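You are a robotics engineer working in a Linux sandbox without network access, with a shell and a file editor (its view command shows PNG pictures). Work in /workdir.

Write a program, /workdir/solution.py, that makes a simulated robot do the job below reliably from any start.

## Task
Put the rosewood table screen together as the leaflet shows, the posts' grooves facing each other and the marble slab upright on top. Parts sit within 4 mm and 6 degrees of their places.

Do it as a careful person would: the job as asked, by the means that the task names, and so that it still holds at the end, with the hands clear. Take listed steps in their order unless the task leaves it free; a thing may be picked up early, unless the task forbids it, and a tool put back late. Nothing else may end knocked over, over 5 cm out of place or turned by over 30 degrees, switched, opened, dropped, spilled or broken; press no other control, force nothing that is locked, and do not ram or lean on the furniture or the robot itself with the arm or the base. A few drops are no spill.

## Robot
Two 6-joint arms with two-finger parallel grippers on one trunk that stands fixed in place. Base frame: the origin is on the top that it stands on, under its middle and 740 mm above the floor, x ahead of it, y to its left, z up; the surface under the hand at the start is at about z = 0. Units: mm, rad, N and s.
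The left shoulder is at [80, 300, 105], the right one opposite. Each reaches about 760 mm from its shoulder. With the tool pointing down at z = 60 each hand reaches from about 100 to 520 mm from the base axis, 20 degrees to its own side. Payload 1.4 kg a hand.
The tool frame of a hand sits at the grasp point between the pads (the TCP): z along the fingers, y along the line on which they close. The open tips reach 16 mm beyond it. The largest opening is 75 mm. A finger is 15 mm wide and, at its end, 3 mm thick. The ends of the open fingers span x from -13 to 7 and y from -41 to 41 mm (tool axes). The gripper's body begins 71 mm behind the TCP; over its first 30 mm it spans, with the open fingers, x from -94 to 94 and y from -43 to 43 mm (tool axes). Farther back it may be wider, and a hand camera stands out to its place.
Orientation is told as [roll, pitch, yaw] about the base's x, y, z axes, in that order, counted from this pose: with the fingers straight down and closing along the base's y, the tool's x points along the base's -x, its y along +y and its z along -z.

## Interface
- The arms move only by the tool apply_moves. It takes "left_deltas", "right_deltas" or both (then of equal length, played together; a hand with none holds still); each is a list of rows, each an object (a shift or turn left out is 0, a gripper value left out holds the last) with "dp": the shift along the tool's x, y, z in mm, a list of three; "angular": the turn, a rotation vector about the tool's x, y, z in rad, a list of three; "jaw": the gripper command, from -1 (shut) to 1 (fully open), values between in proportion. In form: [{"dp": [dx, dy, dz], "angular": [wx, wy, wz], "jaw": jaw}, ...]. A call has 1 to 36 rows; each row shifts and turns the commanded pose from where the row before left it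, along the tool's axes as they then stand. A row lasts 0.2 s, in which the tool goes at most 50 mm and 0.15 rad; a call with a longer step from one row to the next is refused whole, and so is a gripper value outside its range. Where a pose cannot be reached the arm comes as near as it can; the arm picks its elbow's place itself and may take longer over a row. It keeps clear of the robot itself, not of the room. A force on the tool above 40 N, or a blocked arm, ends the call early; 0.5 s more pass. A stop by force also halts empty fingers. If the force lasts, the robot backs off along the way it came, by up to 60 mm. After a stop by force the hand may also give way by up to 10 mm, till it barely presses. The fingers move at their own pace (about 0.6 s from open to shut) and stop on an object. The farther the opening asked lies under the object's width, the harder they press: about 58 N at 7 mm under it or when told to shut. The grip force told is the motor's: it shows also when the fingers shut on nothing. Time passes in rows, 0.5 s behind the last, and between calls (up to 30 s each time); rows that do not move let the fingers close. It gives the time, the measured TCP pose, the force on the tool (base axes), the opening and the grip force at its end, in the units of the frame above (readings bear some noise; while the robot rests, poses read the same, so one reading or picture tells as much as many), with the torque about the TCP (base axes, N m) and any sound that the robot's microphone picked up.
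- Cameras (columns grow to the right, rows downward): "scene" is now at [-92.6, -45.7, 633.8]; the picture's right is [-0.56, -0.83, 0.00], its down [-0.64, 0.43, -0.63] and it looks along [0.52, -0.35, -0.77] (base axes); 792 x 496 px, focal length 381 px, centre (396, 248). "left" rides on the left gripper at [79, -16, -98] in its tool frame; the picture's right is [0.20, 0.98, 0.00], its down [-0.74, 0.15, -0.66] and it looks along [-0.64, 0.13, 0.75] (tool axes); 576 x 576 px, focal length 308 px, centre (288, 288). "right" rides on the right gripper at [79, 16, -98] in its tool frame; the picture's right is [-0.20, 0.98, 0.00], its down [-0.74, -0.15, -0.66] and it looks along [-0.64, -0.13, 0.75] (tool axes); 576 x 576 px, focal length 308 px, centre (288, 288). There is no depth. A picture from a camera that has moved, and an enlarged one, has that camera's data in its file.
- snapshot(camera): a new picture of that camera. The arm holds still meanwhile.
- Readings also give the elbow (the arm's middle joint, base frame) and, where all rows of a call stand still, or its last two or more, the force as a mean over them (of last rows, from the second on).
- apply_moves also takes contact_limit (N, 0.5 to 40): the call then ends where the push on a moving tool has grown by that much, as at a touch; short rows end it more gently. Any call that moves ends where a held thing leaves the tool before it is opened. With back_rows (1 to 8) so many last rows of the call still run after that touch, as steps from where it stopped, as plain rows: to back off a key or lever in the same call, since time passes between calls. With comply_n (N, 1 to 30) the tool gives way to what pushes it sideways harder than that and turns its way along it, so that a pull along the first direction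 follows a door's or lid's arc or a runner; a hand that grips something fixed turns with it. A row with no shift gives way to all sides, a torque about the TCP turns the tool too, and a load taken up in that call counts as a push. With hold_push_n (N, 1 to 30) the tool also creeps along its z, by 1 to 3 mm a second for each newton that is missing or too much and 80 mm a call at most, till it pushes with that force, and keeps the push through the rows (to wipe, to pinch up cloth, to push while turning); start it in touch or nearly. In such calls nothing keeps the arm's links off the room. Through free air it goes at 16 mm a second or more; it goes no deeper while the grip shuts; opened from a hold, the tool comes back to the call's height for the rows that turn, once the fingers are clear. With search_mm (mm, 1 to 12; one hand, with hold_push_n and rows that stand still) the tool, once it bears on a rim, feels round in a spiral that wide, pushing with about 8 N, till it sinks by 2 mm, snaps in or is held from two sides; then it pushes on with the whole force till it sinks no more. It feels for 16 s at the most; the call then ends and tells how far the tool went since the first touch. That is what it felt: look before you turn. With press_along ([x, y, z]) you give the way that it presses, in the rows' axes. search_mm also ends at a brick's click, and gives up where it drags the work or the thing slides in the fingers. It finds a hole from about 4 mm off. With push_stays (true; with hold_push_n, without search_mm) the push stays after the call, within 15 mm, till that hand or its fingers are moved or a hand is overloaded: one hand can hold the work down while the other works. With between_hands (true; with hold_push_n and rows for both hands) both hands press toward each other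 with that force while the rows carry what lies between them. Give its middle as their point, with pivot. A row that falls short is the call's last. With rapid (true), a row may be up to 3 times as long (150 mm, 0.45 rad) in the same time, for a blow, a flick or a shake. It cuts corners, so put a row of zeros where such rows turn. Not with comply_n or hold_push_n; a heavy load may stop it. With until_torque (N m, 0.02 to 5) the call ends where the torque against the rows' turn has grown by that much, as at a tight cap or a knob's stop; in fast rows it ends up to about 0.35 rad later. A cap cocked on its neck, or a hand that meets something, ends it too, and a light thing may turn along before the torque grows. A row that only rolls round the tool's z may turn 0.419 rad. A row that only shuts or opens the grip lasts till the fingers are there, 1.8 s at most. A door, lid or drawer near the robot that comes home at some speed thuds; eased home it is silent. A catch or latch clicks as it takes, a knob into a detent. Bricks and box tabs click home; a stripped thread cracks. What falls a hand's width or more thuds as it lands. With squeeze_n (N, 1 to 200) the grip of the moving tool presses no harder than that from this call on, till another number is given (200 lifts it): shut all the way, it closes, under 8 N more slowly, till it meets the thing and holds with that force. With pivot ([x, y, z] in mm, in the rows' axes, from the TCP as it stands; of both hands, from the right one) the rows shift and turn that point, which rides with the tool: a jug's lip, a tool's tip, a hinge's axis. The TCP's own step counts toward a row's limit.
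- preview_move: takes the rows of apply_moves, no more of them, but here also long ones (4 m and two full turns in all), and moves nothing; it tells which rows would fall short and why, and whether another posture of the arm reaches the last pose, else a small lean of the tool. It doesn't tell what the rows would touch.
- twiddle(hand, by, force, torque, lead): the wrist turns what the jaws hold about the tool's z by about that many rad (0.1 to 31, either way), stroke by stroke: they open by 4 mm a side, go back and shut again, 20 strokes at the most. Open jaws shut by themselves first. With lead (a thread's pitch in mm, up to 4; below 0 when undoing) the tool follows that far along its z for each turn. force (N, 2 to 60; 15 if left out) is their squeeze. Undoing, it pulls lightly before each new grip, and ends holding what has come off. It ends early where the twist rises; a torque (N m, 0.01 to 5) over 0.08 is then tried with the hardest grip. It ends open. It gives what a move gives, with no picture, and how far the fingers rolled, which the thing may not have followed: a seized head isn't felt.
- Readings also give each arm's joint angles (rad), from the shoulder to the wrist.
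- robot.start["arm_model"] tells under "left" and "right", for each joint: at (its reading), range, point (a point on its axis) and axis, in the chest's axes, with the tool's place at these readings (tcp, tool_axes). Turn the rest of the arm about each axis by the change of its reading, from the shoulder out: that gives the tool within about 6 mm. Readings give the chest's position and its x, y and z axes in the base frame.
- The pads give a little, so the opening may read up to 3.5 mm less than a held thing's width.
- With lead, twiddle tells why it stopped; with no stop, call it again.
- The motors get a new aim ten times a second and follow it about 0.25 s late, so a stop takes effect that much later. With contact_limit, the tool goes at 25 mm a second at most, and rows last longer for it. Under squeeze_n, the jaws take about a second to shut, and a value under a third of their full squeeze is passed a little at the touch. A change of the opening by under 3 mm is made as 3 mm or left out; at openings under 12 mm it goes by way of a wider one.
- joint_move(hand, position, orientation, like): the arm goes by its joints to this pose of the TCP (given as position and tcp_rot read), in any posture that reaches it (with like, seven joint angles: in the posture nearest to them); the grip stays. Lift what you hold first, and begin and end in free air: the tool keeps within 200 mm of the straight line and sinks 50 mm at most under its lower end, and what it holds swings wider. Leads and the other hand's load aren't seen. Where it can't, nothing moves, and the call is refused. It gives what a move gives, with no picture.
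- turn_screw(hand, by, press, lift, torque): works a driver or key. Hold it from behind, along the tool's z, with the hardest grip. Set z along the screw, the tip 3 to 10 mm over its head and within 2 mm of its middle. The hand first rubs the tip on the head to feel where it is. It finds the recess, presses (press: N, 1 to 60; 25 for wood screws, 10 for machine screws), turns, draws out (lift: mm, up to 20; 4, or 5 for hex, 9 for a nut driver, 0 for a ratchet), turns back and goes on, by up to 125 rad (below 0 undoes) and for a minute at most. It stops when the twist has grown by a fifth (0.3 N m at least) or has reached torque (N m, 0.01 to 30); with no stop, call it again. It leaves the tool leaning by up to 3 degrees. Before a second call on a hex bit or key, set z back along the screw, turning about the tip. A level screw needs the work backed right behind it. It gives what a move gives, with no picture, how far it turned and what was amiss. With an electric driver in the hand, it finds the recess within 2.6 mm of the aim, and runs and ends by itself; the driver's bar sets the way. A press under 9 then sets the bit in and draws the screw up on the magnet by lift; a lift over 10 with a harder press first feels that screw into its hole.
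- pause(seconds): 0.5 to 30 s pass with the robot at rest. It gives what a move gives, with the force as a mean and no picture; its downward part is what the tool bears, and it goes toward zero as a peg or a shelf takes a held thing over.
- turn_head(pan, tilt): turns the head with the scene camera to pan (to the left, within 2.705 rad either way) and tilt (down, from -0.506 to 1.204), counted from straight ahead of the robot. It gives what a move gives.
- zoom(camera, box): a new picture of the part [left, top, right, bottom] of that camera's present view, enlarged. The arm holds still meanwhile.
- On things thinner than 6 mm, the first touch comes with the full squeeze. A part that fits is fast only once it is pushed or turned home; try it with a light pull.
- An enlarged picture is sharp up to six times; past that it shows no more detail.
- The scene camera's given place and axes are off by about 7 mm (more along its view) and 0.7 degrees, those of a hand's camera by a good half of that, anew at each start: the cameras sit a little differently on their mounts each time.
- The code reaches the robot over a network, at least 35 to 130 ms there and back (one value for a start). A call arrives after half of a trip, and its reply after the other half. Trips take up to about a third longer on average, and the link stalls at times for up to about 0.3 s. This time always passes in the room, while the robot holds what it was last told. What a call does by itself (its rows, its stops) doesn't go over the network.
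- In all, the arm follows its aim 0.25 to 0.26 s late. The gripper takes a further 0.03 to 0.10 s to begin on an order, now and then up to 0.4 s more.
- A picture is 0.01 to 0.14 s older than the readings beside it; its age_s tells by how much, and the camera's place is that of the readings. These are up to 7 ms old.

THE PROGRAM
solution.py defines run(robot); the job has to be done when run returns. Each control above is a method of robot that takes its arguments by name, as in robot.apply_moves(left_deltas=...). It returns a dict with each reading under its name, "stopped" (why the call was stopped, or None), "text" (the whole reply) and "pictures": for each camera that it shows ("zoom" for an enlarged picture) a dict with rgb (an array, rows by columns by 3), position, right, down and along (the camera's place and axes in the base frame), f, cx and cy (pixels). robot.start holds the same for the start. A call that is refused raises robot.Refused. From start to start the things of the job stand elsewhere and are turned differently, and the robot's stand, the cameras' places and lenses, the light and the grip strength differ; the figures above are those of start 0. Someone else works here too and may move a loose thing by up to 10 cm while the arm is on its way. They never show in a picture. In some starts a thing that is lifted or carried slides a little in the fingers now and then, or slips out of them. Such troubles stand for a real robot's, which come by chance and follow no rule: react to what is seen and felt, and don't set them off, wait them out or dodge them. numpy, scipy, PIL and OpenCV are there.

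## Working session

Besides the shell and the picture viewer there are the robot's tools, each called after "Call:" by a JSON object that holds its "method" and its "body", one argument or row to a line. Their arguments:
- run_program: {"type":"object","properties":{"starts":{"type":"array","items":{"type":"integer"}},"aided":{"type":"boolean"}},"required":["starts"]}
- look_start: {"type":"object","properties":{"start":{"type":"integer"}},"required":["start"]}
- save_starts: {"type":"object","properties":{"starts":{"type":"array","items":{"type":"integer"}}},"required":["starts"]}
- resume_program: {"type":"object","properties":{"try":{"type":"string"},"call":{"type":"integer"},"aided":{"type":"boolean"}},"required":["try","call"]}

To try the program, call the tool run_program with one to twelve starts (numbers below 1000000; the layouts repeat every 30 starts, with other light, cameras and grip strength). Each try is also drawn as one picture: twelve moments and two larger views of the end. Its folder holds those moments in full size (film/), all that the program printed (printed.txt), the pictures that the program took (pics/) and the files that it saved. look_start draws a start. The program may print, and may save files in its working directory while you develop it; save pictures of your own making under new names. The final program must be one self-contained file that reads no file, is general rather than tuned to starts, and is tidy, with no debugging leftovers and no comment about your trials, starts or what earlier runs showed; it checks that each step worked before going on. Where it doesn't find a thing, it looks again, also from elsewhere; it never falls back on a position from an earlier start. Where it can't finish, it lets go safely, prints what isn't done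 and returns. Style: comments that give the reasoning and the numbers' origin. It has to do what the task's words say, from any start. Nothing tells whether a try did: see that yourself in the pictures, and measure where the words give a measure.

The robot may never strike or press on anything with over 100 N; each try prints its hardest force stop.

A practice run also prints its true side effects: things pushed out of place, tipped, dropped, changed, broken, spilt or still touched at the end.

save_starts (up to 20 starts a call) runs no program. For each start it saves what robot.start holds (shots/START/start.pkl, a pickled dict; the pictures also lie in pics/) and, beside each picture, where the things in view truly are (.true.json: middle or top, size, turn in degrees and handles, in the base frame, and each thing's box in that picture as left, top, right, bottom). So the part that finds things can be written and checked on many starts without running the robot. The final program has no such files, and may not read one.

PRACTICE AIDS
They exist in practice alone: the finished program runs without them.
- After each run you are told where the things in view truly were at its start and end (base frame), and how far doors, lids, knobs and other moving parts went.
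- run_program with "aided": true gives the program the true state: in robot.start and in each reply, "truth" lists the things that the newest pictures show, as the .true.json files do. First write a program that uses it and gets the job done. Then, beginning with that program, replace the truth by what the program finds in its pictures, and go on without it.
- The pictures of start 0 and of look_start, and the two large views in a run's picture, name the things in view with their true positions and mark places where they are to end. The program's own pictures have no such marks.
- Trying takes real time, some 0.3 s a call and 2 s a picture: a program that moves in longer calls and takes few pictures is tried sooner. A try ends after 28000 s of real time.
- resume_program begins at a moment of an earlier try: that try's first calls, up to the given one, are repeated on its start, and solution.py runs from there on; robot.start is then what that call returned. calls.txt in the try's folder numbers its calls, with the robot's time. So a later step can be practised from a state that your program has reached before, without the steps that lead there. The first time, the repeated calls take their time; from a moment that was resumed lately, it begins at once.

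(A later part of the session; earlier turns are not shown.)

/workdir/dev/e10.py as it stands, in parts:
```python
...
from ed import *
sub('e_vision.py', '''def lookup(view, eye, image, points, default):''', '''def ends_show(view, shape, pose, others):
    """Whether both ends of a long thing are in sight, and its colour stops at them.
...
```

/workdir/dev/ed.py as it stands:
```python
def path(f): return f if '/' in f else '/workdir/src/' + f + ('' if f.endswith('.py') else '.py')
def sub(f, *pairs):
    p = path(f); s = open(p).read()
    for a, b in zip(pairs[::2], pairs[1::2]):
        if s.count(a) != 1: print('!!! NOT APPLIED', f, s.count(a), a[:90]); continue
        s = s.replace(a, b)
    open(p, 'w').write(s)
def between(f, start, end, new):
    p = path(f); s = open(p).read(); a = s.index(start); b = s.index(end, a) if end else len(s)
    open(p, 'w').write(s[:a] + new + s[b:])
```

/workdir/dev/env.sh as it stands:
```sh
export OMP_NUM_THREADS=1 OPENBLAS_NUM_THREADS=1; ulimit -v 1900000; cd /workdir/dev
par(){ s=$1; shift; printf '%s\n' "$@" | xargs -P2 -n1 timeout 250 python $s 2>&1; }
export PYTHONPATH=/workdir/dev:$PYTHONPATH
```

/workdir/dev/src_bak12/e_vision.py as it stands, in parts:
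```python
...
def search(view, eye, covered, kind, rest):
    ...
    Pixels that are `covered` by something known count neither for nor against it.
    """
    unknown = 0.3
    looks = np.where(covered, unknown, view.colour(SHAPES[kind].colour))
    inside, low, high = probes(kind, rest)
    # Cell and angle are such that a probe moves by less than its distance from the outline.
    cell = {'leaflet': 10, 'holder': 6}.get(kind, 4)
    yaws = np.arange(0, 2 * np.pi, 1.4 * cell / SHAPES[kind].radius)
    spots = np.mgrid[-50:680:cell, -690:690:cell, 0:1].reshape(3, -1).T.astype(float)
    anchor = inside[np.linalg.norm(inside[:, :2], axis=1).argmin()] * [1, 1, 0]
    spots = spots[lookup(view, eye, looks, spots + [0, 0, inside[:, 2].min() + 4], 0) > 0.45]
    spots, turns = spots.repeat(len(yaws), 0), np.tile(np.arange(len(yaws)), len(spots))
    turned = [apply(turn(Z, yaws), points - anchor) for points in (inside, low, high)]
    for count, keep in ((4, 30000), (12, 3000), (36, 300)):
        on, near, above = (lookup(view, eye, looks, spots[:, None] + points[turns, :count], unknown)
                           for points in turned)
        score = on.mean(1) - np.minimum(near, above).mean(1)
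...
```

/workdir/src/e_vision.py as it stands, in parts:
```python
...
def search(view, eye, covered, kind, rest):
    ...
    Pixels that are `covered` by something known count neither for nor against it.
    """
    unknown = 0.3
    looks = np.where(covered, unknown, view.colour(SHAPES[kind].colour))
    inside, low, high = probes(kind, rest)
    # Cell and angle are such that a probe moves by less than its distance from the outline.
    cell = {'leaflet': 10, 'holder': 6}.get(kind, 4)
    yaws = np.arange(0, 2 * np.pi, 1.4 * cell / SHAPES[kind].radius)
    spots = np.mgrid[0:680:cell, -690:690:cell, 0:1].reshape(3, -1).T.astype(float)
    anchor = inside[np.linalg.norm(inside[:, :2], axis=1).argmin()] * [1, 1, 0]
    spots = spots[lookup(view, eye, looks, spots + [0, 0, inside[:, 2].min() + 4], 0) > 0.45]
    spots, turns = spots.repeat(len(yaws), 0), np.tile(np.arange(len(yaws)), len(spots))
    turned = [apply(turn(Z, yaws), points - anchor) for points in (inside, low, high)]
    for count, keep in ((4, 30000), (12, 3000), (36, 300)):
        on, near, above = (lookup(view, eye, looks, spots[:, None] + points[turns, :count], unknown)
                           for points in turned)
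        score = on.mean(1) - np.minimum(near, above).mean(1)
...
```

Call:
{"method": "run_program", "body": {
  "starts": [121,124,0,6,12,19,22,27],
  "aided": true
}}

```text
start 121: the program ran to its end; ended at 70 s after 47 calls; force stops 0; side effects: none; picture: runs/046_start121/film.png
truly, at the start (base frame, mm): screen stand middle [229.0, -199.0, 14.0], turned -82.0 degrees; grooved post middle [340.0, -385.0, 9.0], turned 86.0 degrees; grooved post middle [280.0, -416.0, 9.0], turned 79.0 degrees; carved bracket middle [145.0, 70.0, 46.0], turned -146.0 degrees; carved bracket middle [167.0, 37.0, 46.0], turned -146.0 degrees; carved bracket middle [190.0, 4.0, 46.0], turned -146.0 degrees; carved bracket middle [212.0, -29.0, 46.0], turned -146.0 degrees; carved panel middle [218.0, 48.0, 25.0], turned -56.0 degrees; cross rail middle [120.0, -441.0, 8.0], turned 80.0 degrees; marble slab middle [256.0, 74.0, 89.0], turned -56.0 degrees; small block middle [378.0, 275.0, 11.0], turned 10.0 degrees; large cap block middle [413.0, 360.0, 18.0], turned -82.0 degrees; small block middle [388.0, 210.0, 11.0], turned -76.0 degrees; small block middle [306.0, 307.0, 11.0], turned -87.0 degrees; leaflet middle [548.0, -311.0, 133.0], turned -109.0 degrees; small block middle [306.0, 239.0, 11.0], turned -99.0 degrees
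truly, at the end (base frame, mm): screen stand middle [229.0, -199.0, 14.0], turned -82.0 degrees; grooved post middle [340.0, -385.0, 9.0], turned 86.0 degrees; grooved post middle [280.0, -416.0, 9.0], turned 79.0 degrees; carved bracket middle [145.0, 70.0, 46.0], turned -146.0 degrees; carved panel middle [218.0, 48.0, 25.0], turned -56.0 degrees; cross rail middle [120.0, -441.0, 8.0], turned 80.0 degrees; marble slab middle [256.0, 74.0, 89.0], turned -56.0 degrees; small block middle [306.0, 375.0, 11.0], turned -6.0 degrees; small block middle [238.0, 375.0, 11.0], turned -83.0 degrees; small block middle [306.0, 307.0, 11.0], turned -87.0 degrees; small block middle [238.0, 307.0, 11.0], turned 5.0 degrees; column plinth middle [328.0, 500.0, 69.0], turned -90.0 degrees; large cap block middle [413.0, 360.0, 18.0], turned -82.0 degrees; small block middle [306.0, 239.0, 11.0], turned -99.0 degrees; small block middle [238.0, 239.0, 11.0], turned -102.0 degrees; small block middle [378.0, 275.0, 11.0], turned 10.0 degrees
EXC SystemError('max steps')

end calls 47 pics 20 real 84s sim 70s

start 124: the program ran to its end; ended at 73 s after 61 calls; force stops 0; side effects: none; picture: runs/046_start124/film.png
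truly, at the start (base frame, mm): screen stand middle [254.0, -291.0, 14.0], turned 137.0 degrees; grooved post middle [141.0, -495.0, 9.0], turned 68.0 degrees; grooved post middle [324.0, -572.0, 9.0], turned 81.0 degrees; carved bracket middle [272.0, -1.0, 46.0], turned -166.0 degrees; carved bracket middle [282.0, -40.0, 46.0], turned -166.0 degrees; carved bracket middle [291.0, -79.0, 46.0], turned -166.0 degrees; carved bracket middle [301.0, -118.0, 46.0], turned -166.0 degrees; carved panel middle [333.0, -48.0, 25.0], turned -76.0 degrees; cross rail middle [407.0, -563.0, 8.0], turned -81.0 degrees; marble slab middle [378.0, -37.0, 89.0], turned -76.0 degrees; large cap block middle [413.0, 260.0, 18.0], turned -82.0 degrees; small block middle [306.0, 275.0, 11.0], turned -6.0 degrees; leaflet middle [542.0, -257.0, 133.0], turned -88.0 degrees; column plinth middle [328.0, 400.0, 69.0], turned -90.0 degrees; small block middle [378.0, 175.0, 11.0], turned 10.0 degrees; small block middle [306.0, 207.0, 11.0], turned -87.0 degrees
truly, at the end (base frame, mm): screen stand middle [254.0, -291.0, 14.0], turned 137.0 degrees; grooved post middle [141.0, -495.0, 9.0], turned 68.0 degrees; grooved post middle [324.0, -572.0, 9.0], turned 81.0 degrees; carved bracket middle [272.0, -1.0, 46.0], turned -166.0 degrees; carved bracket middle [282.0, -40.0, 46.0], turned -166.0 degrees; carved bracket middle [291.0, -79.0, 46.0], turned -166.0 degrees; carved bracket middle [301.0, -118.0, 46.0], turned -166.0 degrees; carved panel middle [333.0, -48.0, 25.0], turned -76.0 degrees; cross rail middle [407.0, -563.0, 8.0], turned -81.0 degrees; marble slab middle [378.0, -37.0, 89.0], turned -76.0 degrees; column plinth middle [328.0, 400.0, 69.0], turned -90.0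 degrees; leaflet middle [602.0, 400.0, 133.0], turned -90.0 degrees; short blue arm middle [418.0, 605.0, 17.0], turned -92.0 degrees; leaflet middle [542.0, -257.0, 133.0], turned -88.0 degrees
EXC SystemError('max steps')

end calls 61 pics 35 real 101s sim 73s

start 0: the program ran to its end; ended at 82 s after 66 calls; force stops 0; side effects: none; picture: runs/046_start0/film.png
truly, at the start (base frame, mm): screen stand middle [209.0, -312.0, 14.0], turned 92.0 degrees; grooved post middle [225.0, -521.0, 9.0], turned 76.0 degrees; grooved post middle [335.0, -563.0, 9.0], turned 73.0 degrees; carved bracket middle [184.0, -18.0, 46.0], turned -166.0 degrees; carved bracket middle [193.0, -57.0, 46.0], turned -166.0 degrees; carved bracket middle [203.0, -96.0, 46.0], turned -166.0 degrees; carved bracket middle [212.0, -135.0, 46.0], turned -166.0 degrees; carved panel middle [245.0, -65.0, 25.0], turned -76.0 degrees; cross rail middle [44.0, -519.0, 8.0], turned -98.0 degrees; marble slab middle [289.0, -54.0, 89.0], turned -76.0 degrees; large cap block middle [413.0, 260.0, 18.0], turned -82.0 degrees; small block middle [306.0, 275.0, 11.0], turned -6.0 degrees; column plinth middle [328.0, 400.0, 69.0], turned -90.0 degrees; leaflet middle [551.0, -316.0, 133.0], turned -104.0 degrees; small block middle [378.0, 175.0, 11.0], turned 10.0 degrees; small block middle [306.0, 207.0, 11.0], turned -87.0 degrees
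truly, at the end (base frame, mm): screen stand middle [209.0, -312.0, 14.0], turned 92.0 degrees; grooved post middle [225.0, -521.0, 9.0], turned 76.0 degrees; grooved post middle [335.0, -563.0, 9.0], turned 73.0 degrees; carved bracket middle [203.0, -96.0, 46.0], turned -166.0 degrees; carved bracket middle [212.0, -135.0, 46.0], turned -166.0 degrees; carved panel middle [245.0, -65.0, 25.0], turned -76.0 degrees; cross rail middle [44.0, -519.0, 8.0], turned -98.0 degrees; marble slab middle [289.0, -54.0, 89.0], turned -76.0 degrees; column plinth middle [328.0, 400.0, 69.0], turned -90.0 degrees; large cap block middle [413.0, 260.0, 18.0], turned -82.0 degrees; long blue arm middle [363.0, 605.0, 23.0], turned -92.0 degrees; leaflet middle [602.0, 400.0, 133.0], turned -90.0 degrees; short blue arm middle [418.0, 605.0, 17.0], turned -92.0 degrees; leaflet middle [551.0, -316.0, 133.0], turned -104.0 degrees
EXC SystemError('max steps')

end calls 66 pics 37 real 109s sim 82s

start 6: the program ran to its end; ended at 47 s after 39 calls; force stops 0; side effects: none; picture: runs/046_start6/film.png
truly, at the start (base frame, mm): screen stand middle [257.0, -329.0, 14.0], turned -94.0 degrees; grooved post middle [117.0, -469.0, 9.0], turned 63.0 degrees; grooved post middle [192.0, -515.0, 9.0], turned 86.0 degrees; carved bracket middle [327.0, -24.0, 46.0], turned 172.0 degrees; carved bracket middle [321.0, -64.0, 46.0], turned 172.0 degrees; carved bracket middle [315.0, -103.0, 46.0], turned 172.0 degrees; carved bracket middle [309.0, -143.0, 46.0], turned 172.0 degrees; carved panel middle [365.0, -90.0, 25.0], turned -98.0 degrees; cross rail middle [539.0, -577.0, 8.0], turned 39.0 degrees; marble slab middle [411.0, -97.0, 89.0], turned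 -98.0 degrees; large cap block middle [413.0, 260.0, 18.0], turned -82.0 degrees; small block middle [306.0, 275.0, 11.0], turned -6.0 degrees; column plinth middle [328.0, 400.0, 69.0], turned -90.0 degrees; small block middle [378.0, 175.0, 11.0], turned 10.0 degrees; small block middle [306.0, 207.0, 11.0], turned -87.0 degrees; leaflet middle [571.0, -257.0, 133.0], turned -90.0 degrees
truly, at the end (base frame, mm): screen stand middle [257.0, -329.0, 14.0], turned -94.0 degrees; grooved post middle [117.0, -469.0, 9.0], turned 63.0 degrees; grooved post middle [192.0, -515.0, 9.0], turned 86.0 degrees; carved bracket middle [327.0, -24.0, 46.0], turned 172.0 degrees; carved bracket middle [321.0, -64.0, 46.0], turned 172.0 degrees; carved bracket middle [315.0, -103.0, 46.0], turned 172.0 degrees; carved bracket middle [309.0, -143.0, 46.0], turned 172.0 degrees; carved panel middle [365.0, -90.0, 25.0], turned -98.0 degrees; cross rail middle [539.0, -577.0, 8.0], turned 39.0 degrees; marble slab middle [411.0, -97.0, 89.0], turned -98.0 degrees; column plinth middle [328.0, 400.0, 69.0], turned -90.0 degrees; small block middle [306.0, 275.0, 11.0], turned -6.0 degrees; small block middle [238.0, 275.0, 11.0], turned -83.0 degrees; large cap block middle [413.0, 260.0, 18.0], turned -82.0 degrees; small block middle [306.0, 207.0, 11.0], turned -87.0 degrees; small block middle [238.0, 207.0, 11.0], turned 5.0 degrees
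EXC SystemError('max steps')

end calls 39 pics 18 real 62s sim 47s

start 12: the program ran to its end; ended at 45 s after 41 calls; force stops 0; side effects: none; picture: runs/046_start12/film.png
truly, at the start (base frame, mm): screen stand middle [270.0, -301.0, 14.0], turned -59.0 degrees; grooved post middle [91.0, -466.0, 9.0], turned 80.0 degrees; grooved post middle [322.0, -556.0, 9.0], turned 85.0 degrees; carved bracket middle [160.0, 7.0, 46.0], turned 178.0 degrees; carved bracket middle [158.0, -33.0, 46.0], turned 178.0 degrees; carved bracket middle [157.0, -73.0, 46.0], turned 178.0 degrees; carved bracket middle [155.0, -113.0, 46.0], turned 178.0 degrees; carved panel middle [206.0, -55.0, 25.0], turned -92.0 degrees; cross rail middle [415.0, -354.0, 8.0], turned -98.0 degrees; marble slab middle [251.0, -56.0, 89.0], turned -92.0 degrees; large cap block middle [413.0, 260.0, 18.0], turned -82.0 degrees; small block middle [306.0, 275.0, 11.0], turned -6.0 degrees; column plinth middle [328.0, 400.0, 69.0], turned -90.0 degrees; small block middle [378.0, 175.0, 11.0], turned 10.0 degrees; small block middle [306.0, 207.0, 11.0], turned -87.0 degrees; small block middle [238.0, 275.0, 11.0], turned -83.0 degrees
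truly, at the end (base frame, mm): screen stand middle [270.0, -301.0, 14.0], turned -59.0 degrees; grooved post middle [322.0, -556.0, 9.0], turned 85.0 degrees; carved bracket middle [155.0, -113.0, 46.0], turned 178.0 degrees; carved panel middle [206.0, -55.0, 25.0], turned -92.0 degrees; cross rail middle [415.0, -354.0, 8.0], turned -98.0 degrees; marble slab middle [251.0, -56.0, 89.0], turned -92.0 degrees; column plinth middle [328.0, 400.0, 69.0], turned -90.0 degrees; large cap block middle [413.0, 260.0, 18.0], turned -82.0 degrees; small block middle [378.0, 175.0, 11.0], turned 10.0 degrees; long blue arm middle [363.0, 605.0, 23.0], turned -92.0 degrees; leaflet middle [602.0, 400.0, 133.0], turned -90.0 degrees; short blue arm middle [418.0, 605.0, 17.0], turned -92.0 degrees; leaflet middle [584.0, -395.0, 133.0], turned -89.0 degrees
EXC SystemError('max steps')

end calls 41 pics 21 real 61s sim 45s

start 19: the program ran to its end; ended at 79 s after 61 calls; force stops 0; side effects: none; picture: runs/046_start19/film.png
truly, at the start (base frame, mm): screen stand middle [228.0, -339.0, 14.0], turned -103.0 degrees; grooved post middle [220.0, -556.0, 9.0], turned 84.0 degrees; grooved post middle [280.0, -549.0, 9.0], turned 91.0 degrees; carved bracket middle [252.0, -4.0, 46.0], turned 166.0 degrees; carved bracket middle [242.0, -43.0, 46.0], turned 166.0 degrees; carved bracket middle [233.0, -82.0, 46.0], turned 166.0 degrees; carved bracket middle [223.0, -121.0, 46.0], turned 166.0 degrees; carved panel middle [284.0, -74.0, 25.0], turned -104.0 degrees; cross rail middle [323.0, -578.0, 8.0], turned -90.0 degrees; marble slab middle [329.0, -86.0, 89.0], turned -104.0 degrees; large cap block middle [413.0, 260.0, 18.0],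 turned -82.0 degrees; small block middle [306.0, 275.0, 11.0], turned -6.0 degrees; column plinth middle [328.0, 400.0, 69.0], turned -90.0 degrees; small block middle [378.0, 175.0, 11.0], turned 10.0 degrees; small block middle [306.0, 207.0, 11.0], turned -87.0 degrees; small block middle [238.0, 275.0, 11.0], turned -83.0 degrees
truly, at the end (base frame, mm): screen stand middle [228.0, -339.0, 14.0], turned -103.0 degrees; grooved post middle [220.0, -556.0, 9.0], turned 84.0 degrees; grooved post middle [280.0, -549.0, 9.0], turned 91.0 degrees; carved bracket middle [252.0, -4.0, 46.0], turned 166.0 degrees; carved bracket middle [242.0, -43.0, 46.0], turned 166.0 degrees; carved bracket middle [233.0, -82.0, 46.0], turned 166.0 degrees; carved bracket middle [223.0, -121.0, 46.0], turned 166.0 degrees; carved panel middle [284.0, -74.0, 25.0], turned -104.0 degrees; cross rail middle [323.0, -578.0, 8.0], turned -90.0 degrees; marble slab middle [329.0, -86.0, 89.0], turned -104.0 degrees; column plinth middle [328.0, 400.0, 69.0], turned -90.0 degrees; small block middle [306.0, 275.0, 11.0], turned -6.0 degrees; small block middle [238.0, 275.0, 11.0], turned -83.0 degrees; large cap block middle [413.0, 260.0, 18.0], turned -82.0 degrees; small block middle [306.0, 207.0, 11.0], turned -87.0 degrees; small block middle [238.0, 207.0, 11.0], turned 5.0 degrees
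EXC SystemError('max steps')

end calls 61 pics 32 real 105s sim 79s

start 22: the program ran to its end; ended at 75 s after 67 calls; force stops 0; side effects: none; picture: runs/046_start22/film.png
truly, at the start (base frame, mm): screen stand middle [273.0, -291.0, 14.0], turned 169.0 degrees; grooved post middle [197.0, -535.0, 9.0], turned 91.0 degrees; grooved post middle [347.0, -566.0, 9.0], turned 104.0 degrees; carved bracket middle [204.0, -13.0, 46.0], turned 180.0 degrees; carved bracket middle [204.0, -53.0, 46.0], turned 180.0 degrees; carved bracket middle [203.0, -93.0, 46.0], turned 180.0 degrees; carved bracket middle [203.0, -133.0, 46.0], turned 180.0 degrees; carved panel middle [252.0, -73.0, 25.0], turned -90.0 degrees; cross rail middle [11.0, -490.0, 8.0], turned 98.0 degrees; marble slab middle [298.0, -73.0, 89.0], turned -90.0 degrees; large cap block middle [413.0, 260.0, 18.0], turned -82.0 degrees; small block middle [306.0, 275.0, 11.0], turned -6.0 degrees; column plinth middle [328.0, 400.0, 69.0], turned -90.0 degrees; small block middle [378.0, 175.0, 11.0], turned 10.0 degrees; small block middle [306.0, 207.0, 11.0], turned -87.0 degrees; small block middle [238.0, 275.0, 11.0], turned -83.0 degrees
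truly, at the end (base frame, mm): screen stand middle [273.0, -291.0, 14.0], turned 169.0 degrees; grooved post middle [197.0, -535.0, 9.0], turned 91.0 degrees; grooved post middle [347.0, -566.0, 9.0], turned 104.0 degrees; carved bracket middle [203.0, -93.0, 46.0], turned 180.0 degrees; carved bracket middle [203.0, -133.0, 46.0], turned 180.0 degrees; carved panel middle [252.0, -73.0, 25.0], turned -90.0 degrees; cross rail middle [11.0, -490.0, 8.0], turned 98.0 degrees; marble slab middle [298.0, -73.0, 89.0], turned -90.0 degrees; column plinth middle [328.0, 400.0, 69.0], turned -90.0 degrees; large cap block middle [413.0, 260.0, 18.0], turned -82.0 degrees; long blue arm middle [363.0, 605.0, 23.0], turned -92.0 degrees; leaflet middle [602.0, 400.0, 133.0], turned -90.0 degrees; short blue arm middle [418.0, 605.0, 17.0], turned -92.0 degrees
EXC SystemError('max steps')

end calls 67 pics 41 real 109s sim 75s

start 27: the program ran to its end; ended at 77 s after 55 calls; force stops 0; side effects: none; picture: runs/046_start27/film.png
truly, at the start (base frame, mm): screen stand middle [281.0, 94.0, 14.0], turned -144.0 degrees; grooved post middle [77.0, 142.0, 9.0], turned 41.0 degrees; grooved post middle [86.0, -35.0, 9.0], turned 33.0 degrees; carved bracket middle [323.0, 468.0, 46.0], turned 157.0 degrees; carved bracket middle [308.0, 431.0, 46.0], turned 157.0 degrees; carved bracket middle [293.0, 394.0, 46.0], turned 157.0 degrees; carved bracket middle [277.0, 357.0, 46.0], turned 157.0 degrees; carved panel middle [345.0, 394.0, 25.0], turned -113.0 degrees; cross rail middle [167.0, -97.0, 8.0], turned -106.0 degrees; marble slab middle [387.0, 376.0, 89.0], turned -113.0 degrees; slotted holder middle [341.0, 396.0, 11.0],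 turned -113.0 degrees; leaflet middle [499.0, -37.0, 133.0], turned -131.0 degrees; small block middle [598.0, 544.0, 11.0], turned -40.0 degrees; small block middle [598.0, 448.0, 11.0], turned -144.0 degrees
truly, at the end (base frame, mm): screen stand middle [281.0, 94.0, 14.0], turned -144.0 degrees; grooved post middle [77.0, 142.0, 9.0], turned 41.0 degrees; grooved post middle [86.0, -35.0, 9.0], turned 33.0 degrees; carved bracket middle [323.0, 468.0, 46.0], turned 157.0 degrees; carved bracket middle [308.0, 431.0, 46.0], turned 157.0 degrees; carved bracket middle [293.0, 394.0, 46.0], turned 157.0 degrees; carved bracket middle [277.0, 357.0, 46.0], turned 157.0 degrees; carved panel middle [345.0, 394.0, 25.0], turned -113.0 degrees; cross rail middle [167.0, -97.0, 8.0], turned -106.0 degrees; marble slab middle [387.0, 376.0, 89.0], turned -113.0 degrees; slotted holder middle [341.0, 396.0, 11.0], turned -113.0 degrees; leaflet middle [499.0, -37.0, 133.0], turned -131.0 degrees
EXC SystemError('max steps')

end calls 55 pics 26 real 94s sim 77s
```

```bash
cd /workdir/dev; . ./env.sh; python - <<'EOF'
import sys; sys.path.insert(0,'/workdir/dev')
from ed import *
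sub('e_vision.py', "np.mgrid[0:680:cell,", "np.mgrid[-50:680:cell,")
EOF
for s in 121 124 0 6 12 19 22 27; do echo "== $s"; grep -h "## ends" ../runs/046_start$s/log.txt | cut -c1-100; python - <<EOF
import pickle,sys
sys.path.insert(0,'/workdir/dev')
EOF
done; ls ../runs/046_start121/ | head -20
```

```text
== 121
[21] ## ends s True True tip 1.00 beyond 0.00 tip 1.00 beyond 0.00
[22] ## ends s True True tip 1.00 beyond 0.00 tip 1.00 beyond 0.00
[41] ## ends r True True tip 1.00 beyond 0.00 tip 1.00 beyond 0.00
== 124
[28] ## ends s False True tip 0.01 beyond 0.00 tip 0.99 beyond 0.00
[29] ## ends s False True tip 0.01 beyond 0.00 tip 0.98 beyond 0.00
[39] ## ends s False True tip 0.01 beyond -1.00 tip 0.98 beyond 0.00
[40] ## ends s False True tip 0.00 beyond -1.00 tip 1.00 beyond 0.00
[45] ## ends r True True tip 1.00 beyond 0.00 tip 1.00 beyond 0.00
[46] ## ends r False False tip 1.00 beyond 0.00 tip 1.00 beyond 0.00
[47] ## ends r False False tip 1.00 beyond 0.00 tip 1.00 beyond 0.00
[54] ## ends r True True tip 1.00 beyond 0.00 tip 1.00 beyond 0.00
[55] ## ends r True True tip 1.00 beyond 0.00 tip 0.81 beyond 0.00
== 0
[28] ## ends s False True tip 0.00 beyond 0.00 tip 1.00 beyond 0.00
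[29] ## ends s False True tip 0.03 beyond -1.00 tip 0.97 beyond 0.00
[31] ## ends s False True tip 0.00 beyond -1.00 tip 0.97 beyond 0.00
[32] ## ends s False True tip 0.03 beyond -1.00 tip 0.95 beyond 0.00
[39] ## ends s False True tip 0.03 beyond -1.00 tip 0.96 beyond 0.00
[40] ## ends s False True tip 0.00 beyond -1.00 tip 0.97 beyond 0.00
[46] ## ends r True True tip 1.00 beyond 0.00 tip 1.00 beyond 0.00
[47] ## ends r True True tip 1.00 beyond 0.04 tip 1.00 beyond 0.00
[48] ## ends r False True tip 0.05 beyond 0.00 tip 0.98 beyond 0.00
[49] ## ends r False True tip 0.04 beyond 0.00 tip 1.00 beyond 0.00
[60] ## ends r True True tip 1.00 beyond 0.00 tip 0.93 beyond 0.00
== 6
[21] ## ends s True True tip 1.00 beyond 0.04 tip 0.98 beyond 0.00
[32] ## ends r True True tip 1.00 beyond 0.00 tip 1.00 beyond 0.00
[33] ## ends r True True tip 1.00 beyond 0.00 tip 0.99 beyond 0.00
== 12
[22] ## ends s True True tip 1.00 beyond 0.00 tip 1.00 beyond 0.00
[34] ## ends r True True tip 1.00 beyond 0.00 tip 0.89 beyond 0.00
[35] ## ends r True True tip 0.72 beyond 0.00 tip 1.00 beyond 0.01
== 19
[32] ## ends r True True tip 1.00 beyond 0.00 tip 1.00 beyond 0.02
[33] ## ends r False True tip 0.00 beyond 0.01 tip 1.00 beyond 0.02
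[34] ## ends r False True tip 0.00 beyond 0.00 tip 0.98 beyond 0.02
[42] ## ends r True True tip 1.00 beyond 0.00 tip 0.97 beyond 0.02
[43] ## ends r False True tip 0.97 beyond 0.00 tip 0.13 beyond 0.04
[44] ## ends r False True tip 0.97 beyond 0.00 tip 0.10 beyond 0.04
[45] ## ends r False True tip 0.14 beyond 0.31 tip 1.00 beyond 0.01
[46] ## ends r False True tip 0.10 beyond 0.03 tip 0.96 beyond 0.00
[57] ## ends r True True tip 1.00 beyond 0.00 tip 1.00 beyond 0.02
== 22
[46] ## ends r True True tip 1.00 beyond 0.00 tip 1.00 beyond 0.00
[47] ## ends r False True tip 0.00 beyond 0.00 tip 1.00 beyond 0.00
[48] ## ends r False True tip 0.03 beyond 0.00 tip 1.00 beyond 0.00
[49] ## ends r False True tip 0.05 beyond 0.00 tip 1.00 beyond 0.00
[50] ## ends r False True tip 0.01 beyond 0.00 tip 0.99 beyond 0.00
[51] ## ends r False True tip 0.01 beyond 0.00 tip 0.99 beyond 0.00
[52] ## ends r False True tip 0.01 beyond 0.00 tip 1.00 beyond 0.00
[53] ## ends r False True tip 0.04 beyond 0.00 tip 0.99 beyond 0.00
[54] ## ends r False True tip 0.02 beyond -1.00 tip 0.99 beyond 0.00
[55] ## ends r False True tip 0.40 beyond 0.83 tip 1.00 beyond 0.00
[56] ## ends r False True tip 0.02 beyond 0.00 tip 0.99 beyond 0.00
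[60] ## ends r True True tip 1.00 beyond 0.00 tip 1.00 beyond 0.00
[61] ## ends r True True tip 1.00 beyond 0.00 tip 1.00 beyond 0.00
== 27
[24] ## ends s True True tip 1.00 beyond 0.00 tip 1.00 beyond 0.00
[27] ## ends s True True tip 1.00 beyond 0.00 tip 1.00 beyond 0.00
[38] ## ends r True True tip 1.00 beyond 0.01 tip 1.00 beyond 0.02
calls.txt
film
film.png
log.txt
obs.pkl
ov.pkl
pics
printed.txt
solution.py
```

```bash
cd /workdir/dev; . ./env.sh; ./lg 45_start128 262 400 "learn|credit|swing|jaw" | cut -c1-150 | head -175
```

```text
[262] line to [213.9 -237.2 72.5] miss [0.3 -0.1 0.3] F [-0.6 1.9 -2. ] w 20.4
[263] line to [232.7 -267.6 110.4] miss [1. -0.5 0.2] F [-1.3 2.6 -1.4] w 20.4
[264] fit 105 c264 r stand True 0.55/0.55 sh0.68 f 447 [-0.1 0.1 -0.2 -0. 0.1 -0.8]
[264] fit 106 c264 r bracket2 True 0.58/0.65/0.65 sh0.82 f 447 [-0. -0.4 0.3 0.1 -0.3 0.3]
[264] ## c264 555s plan(1s) bracket3:l -> bracket2 tilt 55 drop 0
[269] fit 107 c269 l holder True 0.66/0.66 sh0.87 f 308 [-1.5 2.6 -6.4 0.8 0.1 -0. ]
[269] fit 108 c269 l stand True 0.66/0.67 sh0.55 f 308 [-0.8 -0.4 -0.1 0. -0. -0. ]
[269] fit 109 c269 l rail True 0.92/0.91 sh0.85 f 308 [-1.1 1.4 0.5 0.1 -0.1 0. ]
[272] fit 110 c272 l holder True 0.62/0.62 sh0.62 f 308 [1.1 1.1 1.9 -0.2 0. 0.3]
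[272] fit 111 c272 l stand True 0.62/0.62 sh0.67 f 308 [-0.3 0.8 0.7 -0.1 -0.1 -0.2]
[272] fit 112 c272 l rail True 0.89/0.89 sh0.60 f 308 [-0.2 -0.2 -0. -0. 0. 0. ]
[275] fit 113 c275 l holder True 0.70/0.70 sh0.69 f 308 [1.6 0.5 0.8 0. 0. -0.1]
[275] fit 114 c275 l stand True 0.64/0.72 sh0.04 f 308 [-0. -0.1 0.1 -0. 0. -0.1]
[278] fit 115 c278 l holder True 0.71/0.71 sh0.69 f 308 [-4.1 3.1 -5.8 0.3 0.8 0.2]
[281] fit 116 c281 l holder True 0.71/0.71 sh0.34 f 308 [-0.9 -0.4 -1. 0.1 0.1 -0.3]
[281] fit 117 c281 l stand True 0.60/0.60 sh0.69 f 308 [0.6 0.3 -0.3 -0.1 0. 0.2]
[284] fit 118 c284 l holder True 0.70/0.70 sh0.75 f 308 [1.4 0.1 1.7 -0.2 -0.2 0.1]
[284] fit 119 c284 l stand True 0.68/0.68 sh0.57 f 308 [-0.5 0. -0. 0. -0. -0.2]
[284] fit 120 c284 l rail True 0.89/0.89 sh1.00 f 308 [1.3 -0.1 -0.4 -0.1 -0.1 -0.2]
[284] ## c284 582s plan(1s) bracket3:l -> bracket2 tilt 55 drop 0
[289] fit 121 c289 l holder True 0.57/0.57 sh0.49 f 308 [-1.6 -0.1 -1.3 0.2 0.2 -0.3]
[289] fit 122 c289 l bracket3 True 0.52/0.55/0.56 sh0.80 f 308 [0.1 -0.4 0.2 -0.2 -0.7 0.2]
[290] line to [291.1 61.7 64.7] miss [0.2 -0.8 1.2] F [1.7 -0.1 1.7] w 19.6
[291] fit 123 c291 l holder True 0.55/0.57 sh0.51 f 308 [-0.4 -0.6 0.8 -0.1 -0.2 -0.1]
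[291] fit 124 c291 l bracket3 True 0.60/0.63/0.64 sh0.82 f 308 [0.2 0. 0. 0.2 -0.6 -0.2]
[292] line to [290.8 61.6 54.7] miss [0.3 0.9 0. ] F [0.2 0. 1.7] w 19.6
[292] settled [0.3 0.9 0. ] rot [-0.1 -0. 0.1] F [0.2 0. 1.7]
[293] line to [290.8 61.6 42.7] miss [0.4 0.9 0.5] F [0.4 -0.9 2. ] w 19.6
[295] line to [290.4 61.1 67.2] miss [0.4 -1.3 1.9] F [-0.3 0.2 -1.8] w 7.0
[296] line to [290.4 61.1 83.2] miss [-0.9 -1.3 1.5] F [-0.7 -0.4 -2.6] w 7.0
[297] fit 125 c297 l bracket3 True 0.73/0.73/0.72 sh0.37 f 743 [-0. -0.3 0. -0.3 -0. -0.2]
[301] fit 126 c301 l bracket3 True 0.60/0.61/0.62 sh0.37 f 418 [-0.1 -0. -0. -0.1 0.1 0. ]
[301] fit 127 c301 l stand True 0.52/0.53 sh0.60 f 418 [0.8 2.6 -1.3 0. 0.1 0.1]
[302] line to [234.1 -154.6 76.9] miss [-0.3 -0.6 2.4] F [-1.1 2.7 -0.2] w 7.0
[303] fit 128 c303 l bracket3 True 0.54/0.56/0.56 sh0.37 f 376 [-0. -0. -0. -0.1 0. 0. ]
[303] fit 129 c303 l stand True 0.52/0.53 sh0.58 f 376 [-1.8 -1.2 -0. -0.1 0. -0.3]
[304] line to [232.7 -158.4 70.8] miss [1.4 0.6 2. ] F [0.5 0.9 0.6] w 7.0
[305] line to [232.7 -158.4 70.8] miss [0.7 0.1 -0.6] F [0.1 -0.8 0.4] w 7.0
[305] settled [0.7 0. -0.6] rot [-0. -0.1 0. ] F [0.1 -0.8 0.4]
[306] fit 130 c306 s stand True 0.53/0.54 sh0.61 f 1128 [0.5 -0.4 -0. -0. -0. 0.3]
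[307] fit 131 c307 l bracket3 True 0.54/0.56/0.52 sh0.36 f 369 [-0. 0. 0. -0. 0.1 0.1]
[307] fit 132 c307 l stand True 0.51/0.51 sh0.57 f 369 [1.1 1.1 -0.4 0. 0. 0. ]
[308] line to [233.4 -158.6 70.9] miss [-0.4 0. -1.1] F [0. -0.7 1.2] w 7.0
[308] settled [-0.4 0.1 -1.1] rot [0.1 0.1 0.2] F [0. -0.7 1.2]
[309] line to [233.4 -158.6 57.4] miss [-2.3 1.2 -5. ] F [0.1 -0.8 2.2] w 7.0
[310] line to [233.4 -158.6 62.6] miss [-1. -3.4 0.6] F [-2.5 2.8 3.1] w 7.0
[310] ## rub 1.6 [-2.5 1.8 -5.3] -> [-1. -3.5 -4.6]
[311] line to [233.4 -158.6 62. ] miss [-1.7 -3.8 0.4] F [-2.9 3.4 1.3] w 7.0
[311] ## rub 2.4 [-1. -3.5 -4.6] -> [-1.8 -3.8 -4.2]
[312] line to [233.4 -158.6 61.5] miss [-2.1 -4.2 -0.2] F [-3. 1.6 2.1] w 7.0
[312] ## rub 3.2 [-1.8 -3.8 -4.2] -> [-2.3 -4.2 -4.3]
[313] line to [234.2 -155.2 61.7] miss [-2. -1.1 -0.9] F [-0.1 -1.2 1.8] w 7.0
[314] line to [234.2 -155.2 61.7] miss [-0.7 -2.6 0.3] F [-2.5 4. 2.4] w 7.0
[314] ## rub 2.4 [-1.5 -0.8 -4.3] -> [-0.8 -2.8 -4. ]
[315] line to [236.4 -160.9 61.4] miss [-3. -1.3 -1. ] F [0.7 1. 1.8] w 7.0
[316] line to [236.4 -160.9 61.4] miss [-1.4 -2. -0.8] F [-1.6 3.1 2. ] w 7.0
[316] ## rub 2.4 [1.4 -8.4 -4. ] -> [-1.7 -2.1 -4.7]
[317] line to [229.6 -159.3 62.1] miss [-2.1 -0.2 -0.2] F [1. 0. 1.1] w 7.0
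[318] line to [229.6 -159.3 62.1] miss [2.4 -9.1 12.3] F [-3.3 2.9 -0.3] w 7.0
[318] ## rub 2.4 [-8.5 -0.4 -4.7] -> [2.8 -10.8 8.2]
[319] line to [229.6 -159.3 46.4] miss [-0.5 -1.6 -4.6] F [-2.4 0.9 3.3] w 7.0
[320] line to [230.1 -157.7 51. ] miss [0. -0.1 -1.2] F [1.1 -1.9 -1.6] w 7.0
[322] line to [232.8 -146.9 67.6] miss [-1.3 0.4 -0.8] F [0.6 -3.3 -0.7] w 20.4
[323] line to [237.6 -127.6 97.5] miss [-1. -1.2 -0.1] F [-1.8 -0.8 -1.6] w 20.4
[324] fit 133 c324 l stand True-MOVED 0.37/0.49 sh0.66 f 429 [-0.1 5. -0.1 -0. -0.1 1.7]
[324] fit 134 c324 l bracket3 True 0.64/0.64/0.64 sh0.80 f 429 [-0.1 0.3 0.3 0.3 -0.4 -0.4]
[324] ## c324 677s plan(0s) bracket4:l -> bracket1 tilt 55 drop 0
[329] fit 135 c329 l holder True 0.59/0.59 sh0.45 f 362 [-0.3 -0.3 -0.7 0.1 0.1 -0. ]
[329] fit 136 c329 l bracket4 True 0.54/0.57/0.58 sh0.79 f 362 [-0.1 -0.1 0.5 0.1 -0.8 -0. ]
[330] line to [295. 101.4 79.9] miss [0.3 0.5 0.4] F [-1. 1.3 1.5] w 20.4
[331] fit 137 c331 l holder True 0.63/0.64 sh0.49 f 387 [0.5 0.1 -0.2 0. -0. 0.2]
[331] fit 138 c331 l bracket4 True 0.57/0.58/0.58 sh0.80 f 387 [-0.1 -0.1 0.1 0.1 -0.4 -0.1]
[332] line to [294.9 101. 69.9] miss [0.1 1.4 -1. ] F [0.1 0.2 1.7] w 20.4
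[333] line to [294.9 101. 69.9] miss [0.6 -1.2 0.1] F [0. -0.2 1. ] w 20.4
[334] line to [294.9 101. 69.9] miss [0.5 -0.3 0.8] F [0.9 0.6 1.5] w 20.4
[334] settled [0.5 -0.3 0.8] rot [0. 0. -0.1] F [0.9 0.6 1.5]
[335] line to [294.9 101. 57.9] miss [-0.8 -0.7 -0.5] F [-2.6 -0.4 1.3] w 20.4
[337] line to [295.5 101.4 84.1] miss [-1.2 -1.7 1.7] F [-0.8 0.4 -1.6] w 7.0
[338] line to [295.5 101.4 100.1] miss [-1.4 -1.3 1.6] F [0.1 0.6 -1. ] w 7.0
[339] fit 139 c339 l bracket4 True 0.68/0.68/0.69 sh0.58 f 673 [0.1 -0.2 0.3 -0.2 0.1 0.2]
[342] fit 140 c342 l bracket4 True 0.66/0.66/0.68 sh0.58 f 308 [0.1 -0. 0. -0.1 0.1 -0.1]
[342] fit 141 c342 l stand True 0.61/0.61 sh0.48 f 308 [-1.4 -0.2 -1.5 0.1 0.1 0.1]
[343] line to [383.6 -191.2 92.9] miss [2.8 -0.2 5.1] F [-1.6 1.1 -0.5] w 7.0
[344] fit 142 c344 l bracket4 True 0.65/0.66/0.65 sh0.58 f 394 [-0.1 -0. -0.1 -0.1 0.2 0.1]
[344] fit 143 c344 l stand True 0.53/0.54 sh0.26 f 394 [-0.3 -0.4 -0.3 0. 0.1 -0.1]
[345] line to [382.7 -195.2 86.9] miss [-0.5 0. 1.4] F [-0.7 -0.3 1. ] w 7.0
[345] settled [-0.4 -0.2 1.5] rot [-0. -0.3 0.2] F [-0.7 -0.3 1. ]
[346] fit 144 c346 s bracket4 True 0.68/0.68/0.72 sh0.30 f 1131 [-2.8 1.4 -0. -0.1 0.2 0.2]
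[346] fit 145 c346 s stand True 0.57/0.57 sh0.77 f 1131 [-2. -1.9 -0.1 0. 0. -0.4]
[347] fit 146 c347 l bracket4 True 0.59/0.63/0.62 sh0.58 f 406 [0.1 -0. -0.1 -0.1 0. -0. ]
[347] fit 147 c347 l stand True 0.58/0.55 sh0.24 f 406 [1.1 0.5 -0.5 0. 0. 0. ]
[348] line to [382.6 -196.6 86.6] miss [1.2 0.5 5.5] F [0.9 0.2 0.6] w 7.0
[349] line to [382.6 -196.6 86.6] miss [0.6 -1.4 2.5] F [2.3 -2.3 0.5] w 7.0
[350] line to [382.6 -196.6 86.6] miss [0.9 0.2 1.6] F [3.6 -4.3 0.3] w 7.0
[351] line to [382.6 -196.6 86.6] miss [-1. -0.8 2. ] F [3.5 -4.1 0. ] w 7.0
[351] settled [-1. -0.8 2. ] rot [0. -0. 0.1] F [3.5 -4.1 0. ]
[352] line to [382.6 -196.6 73.1] miss [-2.4 0.3 -6. ] F [-0.5 0.9 1.8] w 7.0
[353] line to [382.6 -196.6 79.1] miss [0.3 -4.9 1.1] F [-4.8 5.4 1.6] w 7.0
[353] ## rub 1.6 [-2.7 0.7 -6. ] -> [0.4 -6.1 -4.8]
[354] line to [382.6 -196.6 78. ] miss [-1. -5.3 -1. ] F [0. -0.1 1.6] w 7.0
[354] ## rub 2.4 [0.4 -6.1 -4.8] -> [-0.8 -6.3 -5.7]
[355] line to [382.6 -196.6 78.8] miss [1.1 -4.8 0.5] F [-4.2 3.8 1. ] w 7.0
[355] ## rub 3.2 [-0.8 -6.3 -5.7] -> [1.2 -5.9 -5.1]
[356] line to [383.3 -193.2 78.2] miss [-1. -0.2 -4.5] F [2.4 -2.8 0.3] w 7.0
[357] line to [383.3 -193.2 78.2] miss [1.6 -4.8 0.1] F [-4.6 3.8 0.6] w 7.0
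[357] ## rub 2.4 [2. -2.5 -5.1] -> [1.9 -5.7 -4.8]
[358] line to [385.7 -198.8 78. ] miss [-2.9 -0.4 -7.9] F [-0.1 0.2 0. ] w 7.0
[359] line to [385.7 -198.8 78. ] miss [-0.1 -3.4 -0.1] F [-6.4 5.7 0.9] w 7.0
[359] ## rub 2.4 [4.3 -11.3 -4.8] -> [-0.1 -4.1 -4.9]
[360] line to [378.8 -197.3 78. ] miss [-1.8 0.2 -8.4] F [-0.1 -0.9 0.1] w 7.0
[361] line to [378.8 -197.3 78. ] miss [1.1 -3.8 -0.4] F [-4. 3.1 1.5] w 7.0
[361] ## rub 2.4 [-7. -2.6 -4.8] -> [0.9 -4.6 -5.2]
[362] line to [387.5 -195.1 78.3] miss [-0.7 0.8 -5.7] F [0. -1.1 1.7] w 7.0
[363] line to [387.5 -195.1 78.3] miss [-0.5 -5.9 0.4] F [-5.3 4.1 1.9] w 7.0
[363] ## rub 2.4 [9.6 -2.4 -5.2] -> [-0.4 -6.8 -4.7]
[364] line to [378.7 -193.2 77.8] miss [-3.1 -0.6 -5.6] F [-3.2 2.7 -1.5] w 7.0
[365] line to [378.7 -193.2 77.8] miss [2.5 -3.9 -0.3] F [-5.4 6.1 2.3] w 7.0
[365] ## rub 2.4 [-9.2 -4.9 -4.7] -> [2.5 -5. -4.8]
[366] line to [381.6 -201. 77.9] miss [-2.7 -0.9 -4.6] F [0. 0.5 0. ] w 7.0
[367] line to [381.6 -201. 77.9] miss [0.2 -5.1 0.3] F [-2. 1.9 0.6] w 7.0
[367] ## rub 2.4 [5.4 -12.8 -4.8] -> [0.4 -6.2 -4.4]
[368] line to [384. -190.3 77.6] miss [1. 1.6 -6.7] F [0.6 0.5 0.8] w 7.0
[369] line to [384. -190.3 77.6] miss [0.9 -4.7 -0.4] F [-3.8 3.4 1.4] w 7.0
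[369] ## rub 2.4 [2.8 4.6 -4.4] -> [1.2 -5.5 -4.8]
[369] ## c369 The bracket4 does not go home.
[370] line to [383.1 -185.5 89.7] miss [-0.3 -0.3 -8.1] F [2.5 -3.2 -1.1] w 7.0
[371] fit 148 c371 l stand risenFalse 0.57/0.57 sh0.26 f 345 [-0.4 -0.6 0.4 -0. 0. -0.1]
[372] fit 149 c372 s stand risenFalse 0.54/0.55 sh0.72 f 1290 [-0.4 -0.3 -0. 0.1 -0. -0.1]
[373] line to [348.4 -178. 142.9] miss [1.1 -0.1 -7.9] F [0.2 -0.1 -0.7] w 7.0
[374] fit 150 c374 l bracket4 True 0.69/0.70/0.71 sh0.59 f 691 [0. -0. 0.2 -0. 0.1 -0. ]
[377] fit 151 c377 l bracket4 True 0.64/0.65/0.65 sh0.59 f 308 [0. -0. 0.1 -0. 0. 0. ]
[377] fit 152 c377 l stand True 0.61/0.61 sh0.47 f 308 [-1.6 -0.5 -0.3 0. -0. 0. ]
[378] line to [383. -192.4 92.3] miss [3.5 1. 4.6] F [-6.6 5.7 -2.4] w 7.0
[379] fit 153 c379 l bracket4 True 0.64/0.65/0.66 sh0.59 f 386 [0. -0. -0. -0. 0. -0.1]
[379] fit 154 c379 l stand True 0.55/0.55 sh0.26 f 386 [0.9 0.5 -0.4 0. 0.1 0. ]
[380] line to [382.6 -196.2 86.3] miss [0.9 1.1 4.2] F [2.9 -2.6 1.7] w 7.0
[381] line to [382.6 -196.2 86.3] miss [-2.4 -2.2 5.6] F [0.8 -1.3 0.7] w 7.0
[381] ## c381 Trouble: the left arm is held back.
[382] line to [341.5 -184.9 147.3] miss [-2. -1. 1.4] F [2.5 -0.5 -0.7] w 7.0
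[385] fit 155 c385 l bracket4 True 0.54/0.58/0.59 sh0.59 f 372 [0. 0. -0.1 0. 0.1 0. ]
[385] fit 156 c385 l holder True 0.70/0.71 sh0.38 f 372 [0.2 -0.1 -0.4 0.1 0. -0.1]
[386] line to [297. 101.1 86.4] miss [0.6 1.2 0.1] F [-0.2 1.6 0.4] w 7.0
[387] fit 157 c387 l bracket4 True 0.62/0.64/0.67 sh0.59 f 382 [0.1 0. 0. 0. 0. -0. ]
[387] fit 158 c387 l holder True 0.68/0.69 sh0.41 f 382 [-0.6 -0.7 -0.5 0.1 0.1 -0.2]
[388] line to [297. 100.6 80.4] miss [0.4 0.6 1. ] F [-0.3 -0.4 1. ] w 7.0
[388] settled [0.5 0.4 1. ] rot [-0.1 -0.1 -0.3] F [-0.3 -0.4 1. ]
[389] fit 159 c389 s holder True 0.64/0.64 sh0.48 f 1013 [-0.4 1.4 -0.1 0. -0. -0. ]
[390] fit 160 c390 l bracket4 True 0.62/0.65/0.66 sh0.59 f 387 [0.1 0. 0. 0. 0. -0.1]
[390] fit 161 c390 l holder True 0.68/0.70 sh0.41 f 387 [0.4 0.1 -0.1 0. -0. 0.1]
[391] line to [296.5 101.8 80.4] miss [0.4 0.8 -0.2] F [0.1 0.3 0.4] w 7.0
[391] settled [0.5 0.5 -0.2] rot [0.1 -0.1 -0.3] F [0.1 0.3 0.4]
[392] line to [296.5 101.8 66.9] miss [-0.4 -0.1 -1.1] F [-0.4 0.5 1.4] w 7.0
[393] line to [296.5 101.8 55.1] miss [-1.4 -0.8 -3.6] F [-3.2 -0.1 6.6] w 7.0
[394] line to [297.9 102.6 58.7] miss [0.6 0.5 -0.1] F [-1.4 0.9 -1.7] w 7.0
[396] line to [297.9 102.6 78.7] miss [-0.6 -2.5 1.6] F [-0.3 -0.4 -2.9] w 20.0
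[397] line to [297.9 102.6 122.7] miss [-0.7 -2.1 1.7] F [-0.5 -0.3 -1.6] w 20.0
[398] fit 162 c398 l holder True 0.60/0.61 sh0.44 f 364 [1. 0.9 -0.2 0.1 0. 0. ]
[398] fit 163 c398 l bracket4 True 0.57/0.59/0.59 sh0.75 f 364 [-0.1 0.1 0.3 0.2 -0.3 -0.1]
[398] ## c398 Trouble: the bracket4 had to be put back.
[400] ## take stock
```

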